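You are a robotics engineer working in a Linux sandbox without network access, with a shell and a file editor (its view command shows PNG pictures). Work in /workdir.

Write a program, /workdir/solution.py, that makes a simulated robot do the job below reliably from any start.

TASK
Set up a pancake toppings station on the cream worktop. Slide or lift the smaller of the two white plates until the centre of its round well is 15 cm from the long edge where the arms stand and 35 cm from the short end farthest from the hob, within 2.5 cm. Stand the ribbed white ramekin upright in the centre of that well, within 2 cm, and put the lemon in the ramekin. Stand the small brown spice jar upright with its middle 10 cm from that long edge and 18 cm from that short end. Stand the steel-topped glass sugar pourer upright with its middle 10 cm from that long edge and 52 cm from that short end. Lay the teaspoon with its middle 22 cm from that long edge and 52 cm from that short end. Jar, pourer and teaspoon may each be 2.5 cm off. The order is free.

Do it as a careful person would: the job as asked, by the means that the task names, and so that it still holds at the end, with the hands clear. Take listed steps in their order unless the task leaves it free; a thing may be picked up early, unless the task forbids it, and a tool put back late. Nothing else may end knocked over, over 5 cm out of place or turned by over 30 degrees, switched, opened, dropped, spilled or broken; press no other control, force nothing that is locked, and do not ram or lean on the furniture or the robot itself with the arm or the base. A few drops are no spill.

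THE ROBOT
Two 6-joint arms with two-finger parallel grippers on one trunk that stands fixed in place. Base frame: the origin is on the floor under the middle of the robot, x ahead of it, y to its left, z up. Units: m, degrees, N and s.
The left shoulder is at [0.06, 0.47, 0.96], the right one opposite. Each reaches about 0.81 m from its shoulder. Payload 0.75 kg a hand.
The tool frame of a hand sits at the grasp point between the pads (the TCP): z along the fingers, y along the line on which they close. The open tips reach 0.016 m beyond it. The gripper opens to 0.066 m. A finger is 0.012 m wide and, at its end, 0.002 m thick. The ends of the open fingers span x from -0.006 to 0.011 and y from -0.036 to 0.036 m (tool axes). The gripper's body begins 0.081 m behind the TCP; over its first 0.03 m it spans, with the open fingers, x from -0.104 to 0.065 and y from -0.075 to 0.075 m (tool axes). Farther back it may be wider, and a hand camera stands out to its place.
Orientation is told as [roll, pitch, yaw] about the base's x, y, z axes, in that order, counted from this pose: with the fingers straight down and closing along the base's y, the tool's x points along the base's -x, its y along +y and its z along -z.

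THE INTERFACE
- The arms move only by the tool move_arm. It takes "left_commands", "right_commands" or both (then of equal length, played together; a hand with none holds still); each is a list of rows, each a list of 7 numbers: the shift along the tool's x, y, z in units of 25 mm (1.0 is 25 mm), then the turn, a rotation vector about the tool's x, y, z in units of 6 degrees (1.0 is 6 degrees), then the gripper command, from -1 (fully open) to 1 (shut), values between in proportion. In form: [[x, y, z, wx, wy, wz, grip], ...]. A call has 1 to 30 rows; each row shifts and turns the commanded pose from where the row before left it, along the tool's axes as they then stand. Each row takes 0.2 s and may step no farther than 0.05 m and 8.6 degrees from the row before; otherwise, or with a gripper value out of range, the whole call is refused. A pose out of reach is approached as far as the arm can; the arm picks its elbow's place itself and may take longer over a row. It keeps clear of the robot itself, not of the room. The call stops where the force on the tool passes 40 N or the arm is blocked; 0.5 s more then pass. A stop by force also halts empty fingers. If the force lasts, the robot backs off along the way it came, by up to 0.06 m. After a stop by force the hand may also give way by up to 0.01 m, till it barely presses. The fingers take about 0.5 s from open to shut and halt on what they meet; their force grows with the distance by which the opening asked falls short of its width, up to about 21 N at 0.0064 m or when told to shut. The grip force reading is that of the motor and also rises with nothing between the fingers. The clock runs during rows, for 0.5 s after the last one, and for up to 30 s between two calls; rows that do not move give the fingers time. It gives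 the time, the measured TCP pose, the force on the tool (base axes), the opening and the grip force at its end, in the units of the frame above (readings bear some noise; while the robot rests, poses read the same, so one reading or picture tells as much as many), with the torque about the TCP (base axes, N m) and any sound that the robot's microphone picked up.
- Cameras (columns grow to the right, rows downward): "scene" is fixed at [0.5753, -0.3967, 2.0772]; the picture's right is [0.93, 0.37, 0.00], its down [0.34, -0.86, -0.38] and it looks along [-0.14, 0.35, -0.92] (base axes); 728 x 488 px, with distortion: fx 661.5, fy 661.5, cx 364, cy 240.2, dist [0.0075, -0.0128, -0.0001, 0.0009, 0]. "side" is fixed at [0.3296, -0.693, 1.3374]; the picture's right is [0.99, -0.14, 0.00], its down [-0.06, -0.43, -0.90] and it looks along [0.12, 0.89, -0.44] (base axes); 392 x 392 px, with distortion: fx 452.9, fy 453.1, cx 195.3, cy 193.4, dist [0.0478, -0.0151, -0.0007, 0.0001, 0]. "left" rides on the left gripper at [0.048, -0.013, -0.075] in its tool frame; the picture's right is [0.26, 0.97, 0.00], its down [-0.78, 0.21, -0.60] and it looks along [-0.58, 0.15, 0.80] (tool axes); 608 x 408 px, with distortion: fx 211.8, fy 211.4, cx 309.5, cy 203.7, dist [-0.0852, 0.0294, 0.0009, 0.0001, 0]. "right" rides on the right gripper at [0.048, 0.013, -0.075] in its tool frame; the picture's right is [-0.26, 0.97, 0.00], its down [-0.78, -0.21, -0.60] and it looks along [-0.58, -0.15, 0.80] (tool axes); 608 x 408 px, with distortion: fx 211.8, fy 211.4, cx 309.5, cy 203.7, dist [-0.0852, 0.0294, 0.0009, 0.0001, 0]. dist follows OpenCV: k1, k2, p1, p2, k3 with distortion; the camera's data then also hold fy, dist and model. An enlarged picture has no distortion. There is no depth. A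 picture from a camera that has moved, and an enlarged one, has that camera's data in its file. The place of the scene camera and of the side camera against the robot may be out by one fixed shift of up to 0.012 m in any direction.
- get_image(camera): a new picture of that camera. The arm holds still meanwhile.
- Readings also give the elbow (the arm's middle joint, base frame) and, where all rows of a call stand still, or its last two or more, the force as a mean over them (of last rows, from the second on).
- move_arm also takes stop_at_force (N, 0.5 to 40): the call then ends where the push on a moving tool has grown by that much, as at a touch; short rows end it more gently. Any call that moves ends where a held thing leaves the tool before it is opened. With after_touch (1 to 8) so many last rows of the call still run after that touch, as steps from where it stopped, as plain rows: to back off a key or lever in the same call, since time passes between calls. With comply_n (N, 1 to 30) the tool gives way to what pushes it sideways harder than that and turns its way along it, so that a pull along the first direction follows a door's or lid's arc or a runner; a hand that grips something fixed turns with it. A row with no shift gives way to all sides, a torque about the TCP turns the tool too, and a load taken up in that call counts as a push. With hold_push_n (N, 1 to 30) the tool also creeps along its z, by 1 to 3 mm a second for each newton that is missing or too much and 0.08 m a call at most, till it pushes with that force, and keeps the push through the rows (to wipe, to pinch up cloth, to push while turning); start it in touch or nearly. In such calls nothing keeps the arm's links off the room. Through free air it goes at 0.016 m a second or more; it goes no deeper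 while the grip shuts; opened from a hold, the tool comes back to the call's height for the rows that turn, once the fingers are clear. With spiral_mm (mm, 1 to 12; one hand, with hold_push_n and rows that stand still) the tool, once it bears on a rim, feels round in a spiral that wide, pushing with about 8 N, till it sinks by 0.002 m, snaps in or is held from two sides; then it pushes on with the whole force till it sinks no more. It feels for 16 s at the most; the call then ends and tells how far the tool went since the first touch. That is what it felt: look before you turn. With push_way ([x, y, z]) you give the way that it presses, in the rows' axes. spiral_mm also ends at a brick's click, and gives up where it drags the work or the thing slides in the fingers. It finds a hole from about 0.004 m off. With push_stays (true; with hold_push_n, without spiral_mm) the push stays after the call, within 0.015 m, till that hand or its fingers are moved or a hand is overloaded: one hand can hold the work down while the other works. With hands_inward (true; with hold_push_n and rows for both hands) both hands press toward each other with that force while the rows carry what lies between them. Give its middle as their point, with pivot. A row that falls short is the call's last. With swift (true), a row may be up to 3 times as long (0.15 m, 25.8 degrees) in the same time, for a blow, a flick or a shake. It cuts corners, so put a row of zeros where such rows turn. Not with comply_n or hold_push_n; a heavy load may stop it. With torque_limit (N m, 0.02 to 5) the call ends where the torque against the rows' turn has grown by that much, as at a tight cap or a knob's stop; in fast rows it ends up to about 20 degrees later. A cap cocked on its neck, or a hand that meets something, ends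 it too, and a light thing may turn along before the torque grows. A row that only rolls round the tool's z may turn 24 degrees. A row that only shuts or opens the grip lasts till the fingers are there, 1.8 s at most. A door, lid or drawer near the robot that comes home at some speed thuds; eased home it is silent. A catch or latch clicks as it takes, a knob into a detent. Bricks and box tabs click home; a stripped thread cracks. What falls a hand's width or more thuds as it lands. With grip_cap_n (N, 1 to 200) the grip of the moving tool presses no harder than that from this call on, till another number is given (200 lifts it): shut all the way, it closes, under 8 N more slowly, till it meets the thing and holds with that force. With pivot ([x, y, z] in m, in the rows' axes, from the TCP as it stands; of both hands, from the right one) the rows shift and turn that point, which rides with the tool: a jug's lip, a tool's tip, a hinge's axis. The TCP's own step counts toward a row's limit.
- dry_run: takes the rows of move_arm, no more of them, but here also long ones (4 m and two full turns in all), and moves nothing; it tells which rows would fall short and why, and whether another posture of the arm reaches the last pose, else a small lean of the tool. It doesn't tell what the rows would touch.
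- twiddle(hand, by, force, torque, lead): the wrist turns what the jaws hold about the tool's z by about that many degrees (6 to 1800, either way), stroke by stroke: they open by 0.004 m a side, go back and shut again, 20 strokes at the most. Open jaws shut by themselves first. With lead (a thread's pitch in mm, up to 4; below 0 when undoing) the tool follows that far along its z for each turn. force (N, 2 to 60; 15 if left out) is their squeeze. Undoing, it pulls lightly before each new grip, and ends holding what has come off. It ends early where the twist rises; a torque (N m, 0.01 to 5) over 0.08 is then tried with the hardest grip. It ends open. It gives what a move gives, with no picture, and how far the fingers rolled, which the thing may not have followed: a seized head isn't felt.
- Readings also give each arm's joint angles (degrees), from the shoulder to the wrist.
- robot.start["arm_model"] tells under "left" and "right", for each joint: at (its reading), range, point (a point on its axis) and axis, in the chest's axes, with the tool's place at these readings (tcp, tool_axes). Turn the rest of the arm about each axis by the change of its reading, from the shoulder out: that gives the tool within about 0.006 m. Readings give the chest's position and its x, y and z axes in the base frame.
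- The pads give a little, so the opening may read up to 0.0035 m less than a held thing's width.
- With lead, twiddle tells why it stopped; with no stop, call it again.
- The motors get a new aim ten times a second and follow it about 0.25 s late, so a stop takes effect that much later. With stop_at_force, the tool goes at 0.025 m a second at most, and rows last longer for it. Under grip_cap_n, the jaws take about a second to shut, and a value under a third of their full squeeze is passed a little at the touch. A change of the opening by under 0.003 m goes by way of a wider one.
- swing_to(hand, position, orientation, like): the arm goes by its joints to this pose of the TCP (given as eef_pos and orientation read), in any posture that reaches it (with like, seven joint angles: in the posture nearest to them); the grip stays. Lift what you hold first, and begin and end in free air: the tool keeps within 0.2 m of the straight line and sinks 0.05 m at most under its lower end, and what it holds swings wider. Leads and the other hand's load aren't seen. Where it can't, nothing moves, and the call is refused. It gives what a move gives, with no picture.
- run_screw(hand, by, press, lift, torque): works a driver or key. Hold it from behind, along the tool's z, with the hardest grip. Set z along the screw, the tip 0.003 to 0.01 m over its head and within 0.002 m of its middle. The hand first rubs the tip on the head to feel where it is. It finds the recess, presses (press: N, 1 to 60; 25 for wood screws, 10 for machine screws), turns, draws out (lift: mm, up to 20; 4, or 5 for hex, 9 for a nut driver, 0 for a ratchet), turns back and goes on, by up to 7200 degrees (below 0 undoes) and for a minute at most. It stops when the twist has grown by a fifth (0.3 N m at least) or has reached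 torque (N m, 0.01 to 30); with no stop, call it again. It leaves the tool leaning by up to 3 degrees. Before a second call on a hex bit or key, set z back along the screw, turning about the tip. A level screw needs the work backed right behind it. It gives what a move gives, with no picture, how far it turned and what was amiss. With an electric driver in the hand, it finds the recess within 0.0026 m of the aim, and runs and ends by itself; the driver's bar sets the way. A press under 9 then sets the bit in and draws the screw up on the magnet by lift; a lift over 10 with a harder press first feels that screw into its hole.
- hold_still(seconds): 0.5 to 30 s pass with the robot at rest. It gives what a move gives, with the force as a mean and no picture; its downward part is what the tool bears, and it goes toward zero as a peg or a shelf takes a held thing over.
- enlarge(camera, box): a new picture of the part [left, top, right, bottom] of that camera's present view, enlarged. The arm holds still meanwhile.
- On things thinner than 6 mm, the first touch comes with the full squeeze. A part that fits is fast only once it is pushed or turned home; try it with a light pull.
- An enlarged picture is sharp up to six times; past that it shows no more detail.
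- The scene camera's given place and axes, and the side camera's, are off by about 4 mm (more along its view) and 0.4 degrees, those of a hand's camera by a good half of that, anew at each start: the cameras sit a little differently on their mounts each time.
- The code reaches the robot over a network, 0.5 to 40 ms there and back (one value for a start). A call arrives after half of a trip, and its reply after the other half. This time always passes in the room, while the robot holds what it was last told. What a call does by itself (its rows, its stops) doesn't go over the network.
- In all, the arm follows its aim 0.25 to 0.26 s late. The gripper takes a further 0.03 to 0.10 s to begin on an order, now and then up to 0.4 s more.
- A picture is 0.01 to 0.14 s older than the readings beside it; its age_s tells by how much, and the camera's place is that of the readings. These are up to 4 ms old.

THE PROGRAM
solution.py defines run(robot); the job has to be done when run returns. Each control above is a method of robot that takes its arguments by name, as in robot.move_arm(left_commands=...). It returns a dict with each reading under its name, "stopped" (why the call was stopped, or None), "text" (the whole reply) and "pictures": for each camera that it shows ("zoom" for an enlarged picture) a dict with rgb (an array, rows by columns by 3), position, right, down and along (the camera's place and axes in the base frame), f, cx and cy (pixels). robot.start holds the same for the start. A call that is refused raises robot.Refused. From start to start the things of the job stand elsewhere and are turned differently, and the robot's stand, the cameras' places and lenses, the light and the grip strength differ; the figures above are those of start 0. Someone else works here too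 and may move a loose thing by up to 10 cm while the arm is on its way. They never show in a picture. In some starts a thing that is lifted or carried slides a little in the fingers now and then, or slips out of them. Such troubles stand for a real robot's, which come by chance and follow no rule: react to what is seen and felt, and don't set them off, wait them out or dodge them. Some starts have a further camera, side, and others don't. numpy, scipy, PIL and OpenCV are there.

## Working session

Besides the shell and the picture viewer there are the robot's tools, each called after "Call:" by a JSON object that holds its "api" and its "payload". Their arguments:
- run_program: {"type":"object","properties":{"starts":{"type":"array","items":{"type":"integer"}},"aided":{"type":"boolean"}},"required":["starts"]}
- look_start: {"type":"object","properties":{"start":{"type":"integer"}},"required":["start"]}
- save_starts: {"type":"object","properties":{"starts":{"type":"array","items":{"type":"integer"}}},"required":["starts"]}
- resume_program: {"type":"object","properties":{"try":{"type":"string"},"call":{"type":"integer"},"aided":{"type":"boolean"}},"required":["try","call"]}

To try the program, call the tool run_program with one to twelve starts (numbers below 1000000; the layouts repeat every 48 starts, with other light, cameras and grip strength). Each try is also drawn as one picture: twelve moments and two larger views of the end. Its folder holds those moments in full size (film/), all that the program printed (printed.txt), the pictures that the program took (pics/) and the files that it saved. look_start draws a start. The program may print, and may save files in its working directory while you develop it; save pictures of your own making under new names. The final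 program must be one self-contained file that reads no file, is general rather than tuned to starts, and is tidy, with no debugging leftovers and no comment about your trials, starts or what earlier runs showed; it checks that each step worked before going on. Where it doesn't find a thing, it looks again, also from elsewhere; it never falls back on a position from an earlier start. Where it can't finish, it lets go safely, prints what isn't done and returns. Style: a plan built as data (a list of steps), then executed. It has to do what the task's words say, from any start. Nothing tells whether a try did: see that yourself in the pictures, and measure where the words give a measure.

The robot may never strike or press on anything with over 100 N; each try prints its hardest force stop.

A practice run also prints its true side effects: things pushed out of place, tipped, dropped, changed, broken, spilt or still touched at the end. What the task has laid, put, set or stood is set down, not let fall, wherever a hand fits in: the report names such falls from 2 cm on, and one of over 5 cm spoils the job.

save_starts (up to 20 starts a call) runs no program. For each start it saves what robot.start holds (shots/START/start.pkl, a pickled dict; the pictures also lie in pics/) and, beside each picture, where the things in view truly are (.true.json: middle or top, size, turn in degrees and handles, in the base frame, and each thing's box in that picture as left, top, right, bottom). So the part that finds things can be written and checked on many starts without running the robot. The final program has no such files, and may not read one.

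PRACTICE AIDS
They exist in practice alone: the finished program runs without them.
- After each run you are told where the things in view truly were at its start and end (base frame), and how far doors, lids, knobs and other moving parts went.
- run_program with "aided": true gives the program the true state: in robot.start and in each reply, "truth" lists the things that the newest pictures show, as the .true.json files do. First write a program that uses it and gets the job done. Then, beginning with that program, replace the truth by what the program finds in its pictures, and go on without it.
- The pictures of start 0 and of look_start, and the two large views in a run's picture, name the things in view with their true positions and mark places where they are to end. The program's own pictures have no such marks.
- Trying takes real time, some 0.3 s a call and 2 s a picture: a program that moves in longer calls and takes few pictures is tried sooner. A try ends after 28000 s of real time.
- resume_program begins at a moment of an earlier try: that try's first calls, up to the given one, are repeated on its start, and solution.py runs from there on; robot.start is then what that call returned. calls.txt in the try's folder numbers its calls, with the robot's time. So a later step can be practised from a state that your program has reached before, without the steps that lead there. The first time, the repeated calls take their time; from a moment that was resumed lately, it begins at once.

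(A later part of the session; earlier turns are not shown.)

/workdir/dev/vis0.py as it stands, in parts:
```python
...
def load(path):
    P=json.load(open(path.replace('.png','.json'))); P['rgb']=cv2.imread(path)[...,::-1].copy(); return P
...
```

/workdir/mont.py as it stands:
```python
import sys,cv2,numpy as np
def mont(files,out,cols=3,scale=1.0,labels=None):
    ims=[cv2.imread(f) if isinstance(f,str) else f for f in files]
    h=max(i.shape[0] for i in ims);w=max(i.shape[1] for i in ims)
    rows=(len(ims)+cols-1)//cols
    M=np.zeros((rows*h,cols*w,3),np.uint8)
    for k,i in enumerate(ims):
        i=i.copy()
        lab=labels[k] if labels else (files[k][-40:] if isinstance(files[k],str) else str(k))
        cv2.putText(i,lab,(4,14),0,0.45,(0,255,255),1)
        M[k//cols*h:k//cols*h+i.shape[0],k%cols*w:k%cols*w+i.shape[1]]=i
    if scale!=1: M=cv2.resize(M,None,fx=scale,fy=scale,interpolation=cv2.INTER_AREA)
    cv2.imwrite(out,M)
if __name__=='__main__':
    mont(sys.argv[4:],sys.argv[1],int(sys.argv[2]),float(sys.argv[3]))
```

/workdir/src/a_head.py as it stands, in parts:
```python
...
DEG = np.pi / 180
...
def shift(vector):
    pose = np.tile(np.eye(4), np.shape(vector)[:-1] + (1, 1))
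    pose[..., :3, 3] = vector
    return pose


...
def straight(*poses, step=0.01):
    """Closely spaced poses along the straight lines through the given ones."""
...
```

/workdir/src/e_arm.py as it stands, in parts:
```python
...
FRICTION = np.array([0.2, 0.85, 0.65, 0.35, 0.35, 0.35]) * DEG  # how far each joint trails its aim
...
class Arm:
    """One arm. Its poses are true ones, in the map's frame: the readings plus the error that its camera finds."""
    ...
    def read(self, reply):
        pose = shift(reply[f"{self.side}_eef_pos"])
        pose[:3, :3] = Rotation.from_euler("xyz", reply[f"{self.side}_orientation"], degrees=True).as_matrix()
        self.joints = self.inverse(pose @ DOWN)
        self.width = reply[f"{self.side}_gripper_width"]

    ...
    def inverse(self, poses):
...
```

Call:
{"api": "run_program", "payload": {"starts": [0,1,2,3], "aided": true}}

```text
start 0: the program ran to its end; ended at 148 s after 62 calls; force stops 6, the hardest at 40 N; side effects: none; picture: runs/006_start0/film.png
truly, at the start (base frame, m): side plate middle [0.41, 0.15, 0.86], turned 180.0 degrees; island worktop top [0.68, 0.5, 0.85], turned 180.0 degrees; ramekin middle [0.461, -0.147, 0.873], turned 164.0 degrees; spice jar middle [0.56, -0.251, 0.9], turned -72.0 degrees; sugar pourer middle [0.568, 0.306, 0.917], turned 97.0 degrees; lemon middle [0.649, -0.085, 0.878], turned -161.0 degrees; teaspoon middle [0.609, 0.085, 0.857], turned -90.0 degrees; lid middle [0.56, -0.251, 0.944], turned -72.0 degrees
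truly, at the end (base frame, m): side plate middle [0.41, 0.15, 0.86], turned 180.0 degrees; island worktop top [0.68, 0.5, 0.85], turned 180.0 degrees; ramekin middle [0.461, -0.147, 0.873], turned 164.0 degrees; spice jar middle [0.56, -0.251, 0.9], turned -72.0 degrees; sugar pourer middle [0.568, 0.306, 0.917], turned 97.0 degrees; lemon middle [0.649, -0.085, 0.878], turned -161.0 degrees; teaspoon middle [0.609, 0.085, 0.857], turned -90.0 degrees; lid middle [0.56, -0.251, 0.944], turned -72.0 degrees

start 1: the program ran to its end; ended at 149 s after 60 calls; force stops 2, the hardest at 40 N; side effects: none; picture: runs/006_start1/film.png
truly, at the start (base frame, m): side plate middle [0.41, 0.1, 0.86], turned 180.0 degrees; island worktop top [0.68, 0.45, 0.85], turned 180.0 degrees; ramekin middle [0.356, -0.259, 0.873], turned -2.0 degrees; spice jar middle [0.52, -0.187, 0.9], turned -85.0 degrees; sugar pourer middle [0.662, 0.139, 0.917], turned -176.0 degrees; lemon middle [0.526, -0.284, 0.878], turned 46.0 degrees; teaspoon middle [0.556, 0.087, 0.857], turned -90.0 degrees; lid middle [0.52, -0.187, 0.944], turned -85.0 degrees
truly, at the end (base frame, m): side plate middle [0.41, 0.1, 0.86], turned 180.0 degrees; island worktop top [0.68, 0.45, 0.85], turned 180.0 degrees; ramekin middle [0.356, -0.259, 0.873], turned -2.0 degrees; spice jar middle [0.52, -0.187, 0.9], turned -85.0 degrees; sugar pourer middle [0.662, 0.139, 0.917], turned -176.0 degrees; lemon middle [0.526, -0.284, 0.878], turned 46.0 degrees; teaspoon middle [0.556, 0.087, 0.857], turned -90.0 degrees; lid middle [0.52, -0.187, 0.944], turned -85.0 degrees

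start 2: the program ran to its end; ended at 149 s after 59 calls; force stops 3, the hardest at 40 N; side effects: none; picture: runs/006_start2/film.png
truly, at the start (base frame, m): side plate middle [0.41, 0.1, 0.86], turned 180.0 degrees; island worktop top [0.68, 0.45, 0.85], turned 180.0 degrees; ramekin middle [0.449, -0.277, 0.873], turned -147.0 degrees; spice jar middle [0.568, -0.267, 0.9], turned -133.0 degrees; sugar pourer middle [0.464, 0.26, 0.917], turned 146.0 degrees; lemon middle [0.67, -0.095, 0.878], turned -97.0 degrees; teaspoon middle [0.541, -0.011, 0.857], turned -90.0 degrees; lid middle [0.568, -0.267, 0.944], turned -133.0 degrees
truly, at the end (base frame, m): side plate middle [0.41, 0.1, 0.86], turned 180.0 degrees; island worktop top [0.68, 0.45, 0.85], turned 180.0 degrees; ramekin middle [0.449, -0.277, 0.873], turned -147.0 degrees; spice jar middle [0.568, -0.267, 0.9], turned -133.0 degrees; sugar pourer middle [0.464, 0.26, 0.917], turned 146.0 degrees; lemon middle [0.67, -0.095, 0.878], turned -97.0 degrees; teaspoon middle [0.541, -0.011, 0.857], turned -90.0 degrees; bottle cap middle [0.405, 0.565, 1.056], turned 162.0 degrees

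start 3: the program ran to its end; ended at 149 s after 57 calls; force stops 0; side effects: none; picture: runs/006_start3/film.png
truly, at the start (base frame, m): side plate middle [0.41, 0.0, 0.86], turned -180.0 degrees; island worktop top [0.68, 0.35, 0.85], turned -180.0 degrees; ramekin middle [0.37, -0.344, 0.873], turned 80.0 degrees; spice jar middle [0.619, -0.266, 0.9], turned 118.0 degrees; sugar pourer middle [0.465, 0.155, 0.917], turned 164.0 degrees; lemon middle [0.661, -0.37, 0.878], turned 41.0 degrees; teaspoon middle [0.601, -0.055, 0.857], turned -90.0 degrees; lid middle [0.619, -0.266, 0.944], turned 118.0 degrees
truly, at the end (base frame, m): side plate middle [0.41, 0.0, 0.86], turned -180.0 degrees; island worktop top [0.68, 0.35, 0.85], turned -180.0 degrees; ramekin middle [0.37, -0.344, 0.873], turned 80.0 degrees; spice jar middle [0.619, -0.266, 0.9], turned 118.0 degrees; sugar pourer middle [0.465, 0.155, 0.917], turned 164.0 degrees; lemon middle [0.661, -0.37, 0.878], turned 41.0 degrees; teaspoon middle [0.601, -0.055, 0.857], turned -90.0 degrees; bottle cap middle [0.405, 0.465, 1.056], turned 162.0 degrees; batter bottle middle [0.405, 0.465, 0.956], turned 162.0 degrees
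```

```bash
cd /workdir && for d in runs/006_*; do echo $d; grep ' F ' $d/log.txt | awk '{printf "%s:%s ", $6,$7; if (NR%7==0) printf " | "; if (NR%21==0) print ""}'; done; sed 's/  */ /g; s/\. / /g' runs/006_start0/log.txt | cut -c1-700 | head -40
```

```text
runs/006_start0
38:5 55:19 30:32 45:28 22:13 30:10 45:28  | 38:28 55:18 30:32 45:28 22:25 30:36 45:27  | 38:18 55:23 30:30 45:26 22:32 30:24 45:27  | 
38:30 55:26 30:36 45:27 22:38 30:STOP 45:STOP  | 38:STOP 55:27 30:36 45:30 22:38 30:STOP 45:STOP  | 38:34 55:27 30:32 45:32 22:37 30:STOP 45:30  | 
runs/006_start1
38:12 55:10 30:4 45:29 22:28 30:35 45:29  | 38:11 55:24 30:33 45:29 22:32 30:38 45:29  | 38:27 55:26 30:33 45:13 22:36 30:38 45:28  | 
38:5 55:22 30:35 45:13 22:37 30:STOP 45:STOP  | 38:33 55:26 30:34 45:19 22:34 30:24 45:29  | 38:19 55:25 30:34 45:30 22:16 30:37 45:28  | 
runs/006_start2
38:29 55:27 30:10 45:32 22:37 30:STOP 45:13  | 38:31 55:26 30:34 45:30 22:36 30:STOP 45:30  | 38:30 55:27 30:34 45:31 22:36 30:STOP 45:27  | 
38:29 55:23 30:34 45:28 22:36 30:36 45:29  | 38:31 55:24 30:18 45:28 22:36 30:30 45:29  | 38:30 55:26 30:33 45:26 22:16 30:38 45:29  | 
runs/006_start3
38:16 55:25 30:32 45:25 22:34 30:24 45:28  | 38:26 55:25 30:31 45:29 22:14 30:34 45:23  | 38:26 55:24 30:30 45:27 22:30 30:35 45:29  | 
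38:26 55:25 30:25 45:30 22:32 30:36 45:29  | 38:28 55:24 30:30 45:28 22:20 30:34 45:28  | 38:24 55:26 30:30 45:29 22:31 30:33 45:28  | 
 1 3 mv l [0.14 0.2 1.1 ] err [-1.7 0 -1.2 0.2 -0.4 -0.3] q [-74 -93 87 0 96 -0.] sag [ 0.6 0 -0.3 -0.4 0.1 0.3] h [-1 -1 1 -0 -1 1.] free
 2 4 SWING t: 4.2
left_eef_pos: [0.1584, 0.2016, 1.0963]
left_orientation: [0.0, 0.6, -69.9]
left_contact_force: [-4.3, 10.0, -8.7]
left_ft_torque: [-0.14, -0.15, 0.04]
left_gripper_width: 0.0659
left_gripper_force: 0.2
left_joint angles: [69.9, -13.2, 0.0, 97.4, 0.0, 96.5, 0.0]
left_elbow: [0.0558, 0.4798, 1 [-1.6 1.6 -3.7 0.6 0.2 -0.2]
 3 5 grip l 0.066 -> 0.0659
 3 5 [-1.1 1.4 -3.5 0.6 0.2 -0.1]
 4 5 DRY {'stopped': None, 'text': 'left hand would fall short: row 2 (row 2: the arm would meet the other arm; short by 0.525 m and 0.0 degrees; no clear posture reaches the last pose from here)', 'left hand would fall short': 'row 2 (row 2: the arm would meet the other arm; short by 0.525 m and 0.0 degrees; no clear posture reaches the last pose from here)', 'truth': [{'name': 'side plate', 'centre': [0.41, 0.15, 0.86], 'size': [0.2, 0.197, 0.02], 'yaw': 180.0, 'tilt': 0, 'foot_top_z': [0.85, 0.87]}, {'name': 'island worktop', 'top': [0.68, 0.5, 0.85], 'size': [0.72, 1.52], 'yaw': 180.0}, {'name': 'ramekin', 'centre': [0.461, -0.147, 0.873], 'size': [0.09, 0.088, 0.046], 'yaw': 164.0, 'til
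 5 9 mv r [ 0.14 -0.2 1.1 ] err [-1.5 1.1 -0.7 0 -0.2 0.3] q [ 74 -93 87 -0 96 0.] sag [-0.5 -0 -0.1 0.2 0.2 -0.2] h [ 1 -1 1 0.1 -1 -1 ] free
 6 10 SWING t: 10.0
left_eef_pos: [0.159, 0.201, 1.0971]
left_orientation: [0.0, 0.5, -69.8]
left_contact_force: [-2.5, 6.4, -5.3]
left_ft_torque: [-0.09, -0.14, 0.03]
left_gripper_width: 0.0659
left_gripper_force: 0.0
left_joint angles: [69.8, -13.0, 0.0, 97.1, 0.0, 96.5, 0.0]
left_elbow: [0.057, 0.4791, 1.265 [-2.6 -1.9 -3.3 -0.5 0.1 0.3]
 7 11 grip r 0.066 -> 0.0659
 7 11 [-1.8 -1.7 -3.5 -0.5 0.1 0.2]
 8 11 DRY {'stopped': None, 'text': 'right hand would fall short: row 2 (row 2: the arm is stretched; short by 0.521 m and 0.0 degrees; no clear posture reaches the last pose from here)', 'right hand would fall short': 'row 2 (row 2: the arm is stretched; short by 0.521 m and 0.0 degrees; no clear posture reaches the last pose from here)', 'truth': [{'name': 'side plate', 'centre': [0.41, 0.15, 0.86], 'size': [0.2, 0.197, 0.02], 'yaw': 180.0, 'tilt': 0, 'foot_top_z': [0.85, 0.87]}, {'name': 'island worktop', 'top': [0.68, 0.5, 0.85], 'size': [0.72, 1.52], 'yaw': 180.0}, {'name': 'ramekin', 'centre': [0.461, -0.147, 0.873], 'size': [0.09, 0.088, 0.046], 'yaw': 164.0, 'tilt': 0, 'foot_top_z': 
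 9 15 mv l [0.545 0.131 1.036] err [ 5.8 4.7 -13.8 0.5 1.2 0.2] q [-34 -48 45 -1 66 1.] sag [-0.3 -1.4 -0.1 0.2 0.1 -0.5] h [ 1 1 -1 -0 -1 0.9] free
 10 20 mv l [0.609 0.086 0.984] err [-2.1 -2.7 2.6 -0.1 -0.1 0.2] q [-35 -37 38 0 50 -1.] sag [ 0.1 -1.2 0.1 -0.3 -0.1 0.3] h [-1 1 -1 1 -1 -1.] free
 10 20 F left 0.02 38 5
 11 25 mv l [0.561 0.119 0.956] err [ -0.3 1.8 -11.2 0.4 1 0 ] q [-35 -45 55 -0 50 0.] sag [-0.1 -2.1 -0.3 0.1 -0 0 ] h [ 0.6 -1 1 -1 -0.1 1 ] free
 11 25 F left 0.02 55 19
 12 31 mv l [0.627 0.073 0.996] err [-0.6 0.7 9.6 -0 -0.8 0 ] q [-35 -34 30 1 50 -0.] sag [ 0 -1.2 -0.4 -0.4 -0.1 0.1] h [-0.3 1 -1 0.6 1 -0.1] free
 12 31 F left 0.02 30 32
 13 34 mv l [0.591 0.099 0.972] err [ -1.8 -1.4 -11.6 0.1 1.4 -0.1] q [-35 -40 45 -1 50 0.] sag [ 0 -2.2 -0.5 0.3 -0.3 -0 ] h [ 0.1 -1 1 -1 0.6 0.3] free
 13 34 F left 0.02 45 28
 14 39 mv l [0.643 0.062 1.009] err [ 1.9 2.4 12.9 0 -0.9 -0 ] q [-35 -29 20 0 51 0.] sag [-0.1 -2.2 1.7 0.1 -1.7 -0.4] h [ 0.2 1 -1 1 1 -0.2] free
 14 39 F left 0.02 22 13
 15 42 mv l [0.627 0.073 0.996] err [ -2.9 -1.5 -14.8 0.1 0.8 0.2] q [-35 -33 33 -0 48 -1.] sag [ 0.1 -2.1 -0.9 0.1 0.1 0.2] h [-0.5 -1 1 -0.1 -1 -1 ] free
 15 42 F left 0.02 30 10
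 16 45 mv l [0.591 0.099 0.972] err [-0.5 0.8 1.5 0.3 -0.2 -0.3] q [-35 -41 45 0 50 0.] sag [ 0.1 -1.9 -1.1 -0.1 0 -0.1] h [ 0.4 -1 1 -0.1 1 1 ] free
```

```bash
cd /workdir && for d in runs/006_start{0,1,2}; do grep -E -B2 -A2 'F .*STOP' $d/log.txt | grep -E 'F |after|STOPPED' | sed 's/  */ /g; s/\. / /g' | cut -c1-110; done | head -50; grep -A24 -m1 'F .*STOP' runs/006_start0/log.txt | tail -16 | cut -c1-200
```

```text
 38 107 F right 0.02 22 38
 39 108 STOPPED stopped in row 5 (right hand): the force on the tool passed its limit at 40 N (the readings ar
 39 108 F right 0.02 30 STOP [ 34.9 -29.8 24.2 -0.1 50.1 -0.1] t: 108.3
 40 109 after [-0.1 0 1.5 0.1 -0.1 -0 ]
 41 111 STOPPED stopped in row 4 (right hand): the force on the tool passed its limit at 40 N (the readings ar
 41 111 F right 0.02 45 STOP [ 35 -31.1 25.6 -1 49.1 0.7] 
 42 112 after [ 0.1 0.1 0.4 -0 0 -0 ]
 43 113 STOPPED stopped in row 3 (right hand): the force on the tool passed its limit at 40 N (the readings ar
 43 113 F right 0.05 38 STOP [ 35 -32.8 28.8 -1.6 48.4 1.4] 
 44 114 after [ 0.2 0.1 0.4 0 -0 -0 ]
 48 125 F right 0.05 22 38
 49 126 STOPPED stopped in row 4 (right hand): the force on the tool passed its limit at 40 N (the readings ar
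 49 126 F right 0.05 30 STOP [ 34.9 -30.1 24.7 -0.1 49.8 -0 ] 
 50 127 after [ 0.4 0 0.9 0.1 -0.1 0 ]
 51 128 STOPPED stopped in row 4 (right hand): the force on the tool passed its limit at 40 N (the readings ar
 51 128 F right 0.05 45 STOP [ 34.9 -31.1 27.2 0.5 49.7 -0.2] 
 58 139 STOPPED stopped in row 4 (right hand): the force on the tool passed its limit at 40 N (the readings ar
 58 139 F right 0.12 30 STOP [ 34.9 -31.1 25.7 -0.2 50 0.3] 
 40 110 F right 0.02 22 37
 41 112 STOPPED stopped in row 6 (right hand): the force on the tool passed its limit at 40 N (the readings ar
 41 112 F right 0.02 30 STOP [ 35 -30.1 24.7 -0.1 50.2 0.1] t: 111.5
 42 113 after [ 0.2 0.3 3 0.2 -0.2 0 ]
 43 114 STOPPED stopped in row 4 (right hand): the force on the tool passed its limit at 40 N (the readings ar
 43 114 F right 0.02 45 STOP [ 35 -31 25.3 0.4 49.8 -0.3] 
 44 115 after [ 0 0.1 0.5 0 0 -0.1]
 14 40 F left 0.02 22 37
 15 41 STOPPED stopped in row 5 (left hand): the force on the tool passed its limit at 40 N (the readings are 
 15 41 F left 0.02 30 STOP [-35.1 -29.9 24.8 0.2 49.9 -0.3] t: 41.0
 22 58 F left 0.05 22 36
 23 60 STOPPED stopped in row 4 (left hand): the force on the tool passed its limit at 40 N (the readings are 
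 23 60 F left 0.05 30 STOP [-35 -30.3 25.5 0.1 49.6 -0 ] 
 24 61 after [ 0.1 -0.1 0.7 -0 -0 -0 ]
 30 71 F left 0.12 22 36
 31 73 STOPPED stopped in row 4 (left hand): the force on the tool passed its limit at 40 N (the readings are 
 31 73 F left 0.12 30 STOP [-35 -31.1 27.1 -0.4 49.4 0.2] 
 32 74 after [ 0.2 -0.1 0.5 -0 -0 0 ]
right_eef_pos: [0.6392, -0.0657, 1.0017]
right_orientation: [-0.2, -45.5, 35.1]
right_contact_force: [-24.8, -17.4, -7.6]
right_ft_torque: [0.18, -0.38, -0.03]
right_gripper_width: 0.0659
right_gripper_force: 0.1
right_joint angles: [34.9, 48.9, 0.0, 35.5, -0.1, 50.1, -0.1]
right_elbow: [0.2771, -0.318, 1.1122]
right joints allow a turn about the tool's z of: [170.0, -170.0]
chest position: [-0.0, 0.0001, 0.96]
chest axes: [[1.0, 0.0, 0.0], [0.0, 1.0, 0.0], [0.0, 0.0, 1.0]]
stops so far: 1, the hardest at 40 N
stopped in row 5 (right hand): the force on the tool passed its limit at 40 N (the readings are from after the stop); the commanded pose is now the measured one
 40   109   grip r 0.066 -> 0.0659
 40   109 after [-0.1  0.   1.5  0.1 -0.1 -0. ]
 41   111 STOPPED stopped in row 4 (right hand): the force on the tool passed its limit at 40 N (the readings are from after the stop); the commanded pose is now the measured one
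```

```bash
cd /workdir && cat > dev/k1.py <<'E'
from lib import *
import re
class R: pass
r=R(); r.start=pickle.load(open('shots/0/start.pkl','rb')); A={h:Arm(r,h) for h in('left','right')}
def nums(s): return np.array(s.split(),float)
sets=[]
for d in sorted(glob.glob('runs/006_*')):
    for h in A:
        D=[]
        for l in open(d+'/log.txt'):
            if 'STOPPED' in l and h in l: break
            if ' mv '+h[0] in l:
                p,e,q,s,hd=map(nums,re.findall(r'\[(.*?)\]',l)); D.append((q*DEG,s*DEG+FRICTION*hd,hd))
        sets.append((d,h,D[1:]))
for s in (0,1,5,8):
    d=pickle.load(open(f'runs/004_start{s}/data.pkl','rb'))
    for h,a in A.items():
        D=[]; prev=None
        for e in d['log']:
            if e['h']!=h: continue
            if 'out of reach' in e['r']['text']: break
            P=shift(e['cmd'][0]); P[:3,:3]=e['cmd'][1]; a.read(e['r'])
            if prev is not None:
                J=a.inverse(straight(prev,P)); 
                for u,v in zip(J,J[1:]): hd=np.clip(hd+(v-u)/(FRICTION*1.2),-1,1)
                D.append((a.joints,a.inverse(P)-a.joints,hd))
            else: hd=np.zeros(6)
            prev=P
        sets.append((f'004_{s}',h,D))
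for n,h,D in sets:
    if len(D)<4: continue
    q,l,hd=map(np.array,zip(*D)); o=''
    for j in range(6):
        X=np.c_[np.ones(len(q)),hd[:,j]]; c=np.linalg.lstsq(X,l[:,j]/DEG,rcond=None)[0]; o+=f' | {c[0]:5.2f} {c[1]:4.2f} ({np.std(l[:,j]/DEG-X@c):.2f})'
    print(n[-10:],h[0],len(D),o)
E
python3 dev/k1.py
```

```text
006_start0 l 24  |  0.02 0.15 (0.11) | -1.76 1.14 (0.38) | -0.06 0.31 (0.55) | -0.06 0.08 (0.18) | -0.32 0.04 (0.36) |  0.08 0.05 (0.24)
006_start0 r 6  | -0.06 0.14 (0.01) | -1.89 1.26 (0.15) |  0.06 0.24 (0.24) | -0.11 0.03 (0.24) | -0.47 -0.03 (0.33) |  0.08 0.04 (0.25)
006_start1 l 24  | -0.03 0.21 (0.10) | -1.74 1.16 (0.43) | -0.08 0.28 (0.38) |  0.03 0.13 (0.19) | -0.23 -0.04 (0.29) | -0.08 0.25 (0.17)
006_start1 r 6  | -0.04 0.18 (0.05) | -1.66 1.04 (0.05) | -0.48 0.03 (0.29) | -0.06 0.07 (0.11) | -0.14 0.38 (0.29) |  0.06 0.02 (0.11)
006_start2 l 6  |  0.04 0.16 (0.04) | -1.75 1.20 (0.22) | -0.24 0.14 (0.38) | -0.04 0.26 (0.16) | -0.26 -0.09 (0.33) | -0.16 0.21 (0.16)
006_start2 r 24  | -0.03 0.17 (0.08) | -1.37 1.12 (0.36) | -0.65 0.42 (0.42) | -0.12 0.00 (0.13) | -0.20 0.13 (0.29) |  0.03 0.08 (0.20)
006_start3 l 25  |  0.06 0.17 (0.10) | -1.57 1.08 (0.63) | -0.32 0.20 (0.48) | -0.05 0.09 (0.18) | -0.12 0.05 (0.35) |  0.01 0.18 (0.21)
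006_start3 r 24  | -0.02 0.16 (0.08) | -1.65 1.19 (0.42) | -0.39 0.22 (0.54) |  0.01 0.11 (0.18) | -0.08 0.03 (0.39) |  0.17 0.16 (0.20)
004_0 l 10  | -0.05 0.05 (0.13) | -0.48 0.65 (0.37) |  0.05 0.19 (0.27) |  0.17 0.18 (0.31) | -0.38 0.42 (0.25) |  0.02 0.24 (0.36)
004_0 r 16  |  0.11 -0.01 (0.11) | -0.39 0.99 (0.27) | -0.19 0.60 (0.38) | -0.65 0.31 (0.27) |  0.19 0.24 (0.27) |  0.34 0.24 (0.27)
004_1 l 10  | -0.34 0.07 (0.13) | -0.25 0.80 (0.31) | -0.22 0.39 (0.34) |  0.98 -0.06 (0.44) | -0.17 0.34 (0.27) | -0.58 0.25 (0.42)
004_1 r 10  |  0.09 0.04 (0.18) | -0.42 0.89 (0.29) | -0.17 0.43 (0.32) | -0.27 0.35 (0.25) | -0.02 0.21 (0.29) |  0.21 0.25 (0.30)
004_5 l 10  | -0.23 0.07 (0.26) | -0.58 0.69 (0.32) |  0.13 0.31 (0.37) |  0.63 -0.16 (0.31) | -0.51 0.59 (0.28) | -0.08 0.33 (0.45)
004_5 r 10  |  0.23 0.12 (0.14) | -0.27 0.68 (0.29) | -0.12 0.18 (0.38) | -0.59 0.33 (0.34) | -0.37 0.37 (0.31) |  0.26 0.23 (0.28)
004_8 l 10  | -0.07 0.03 (0.06) | -0.30 0.93 (0.24) | -0.25 0.43 (0.22) |  0.15 0.28 (0.26) | -0.14 0.26 (0.21) | -0.07 0.27 (0.25)
004_8 r 10  |  0.22 0.01 (0.14) | -0.29 0.82 (0.31) | -0.18 0.36 (0.30) | -0.62 0.38 (0.27) | -0.22 0.31 (0.32) |  0.32 0.24 (0.23)
```

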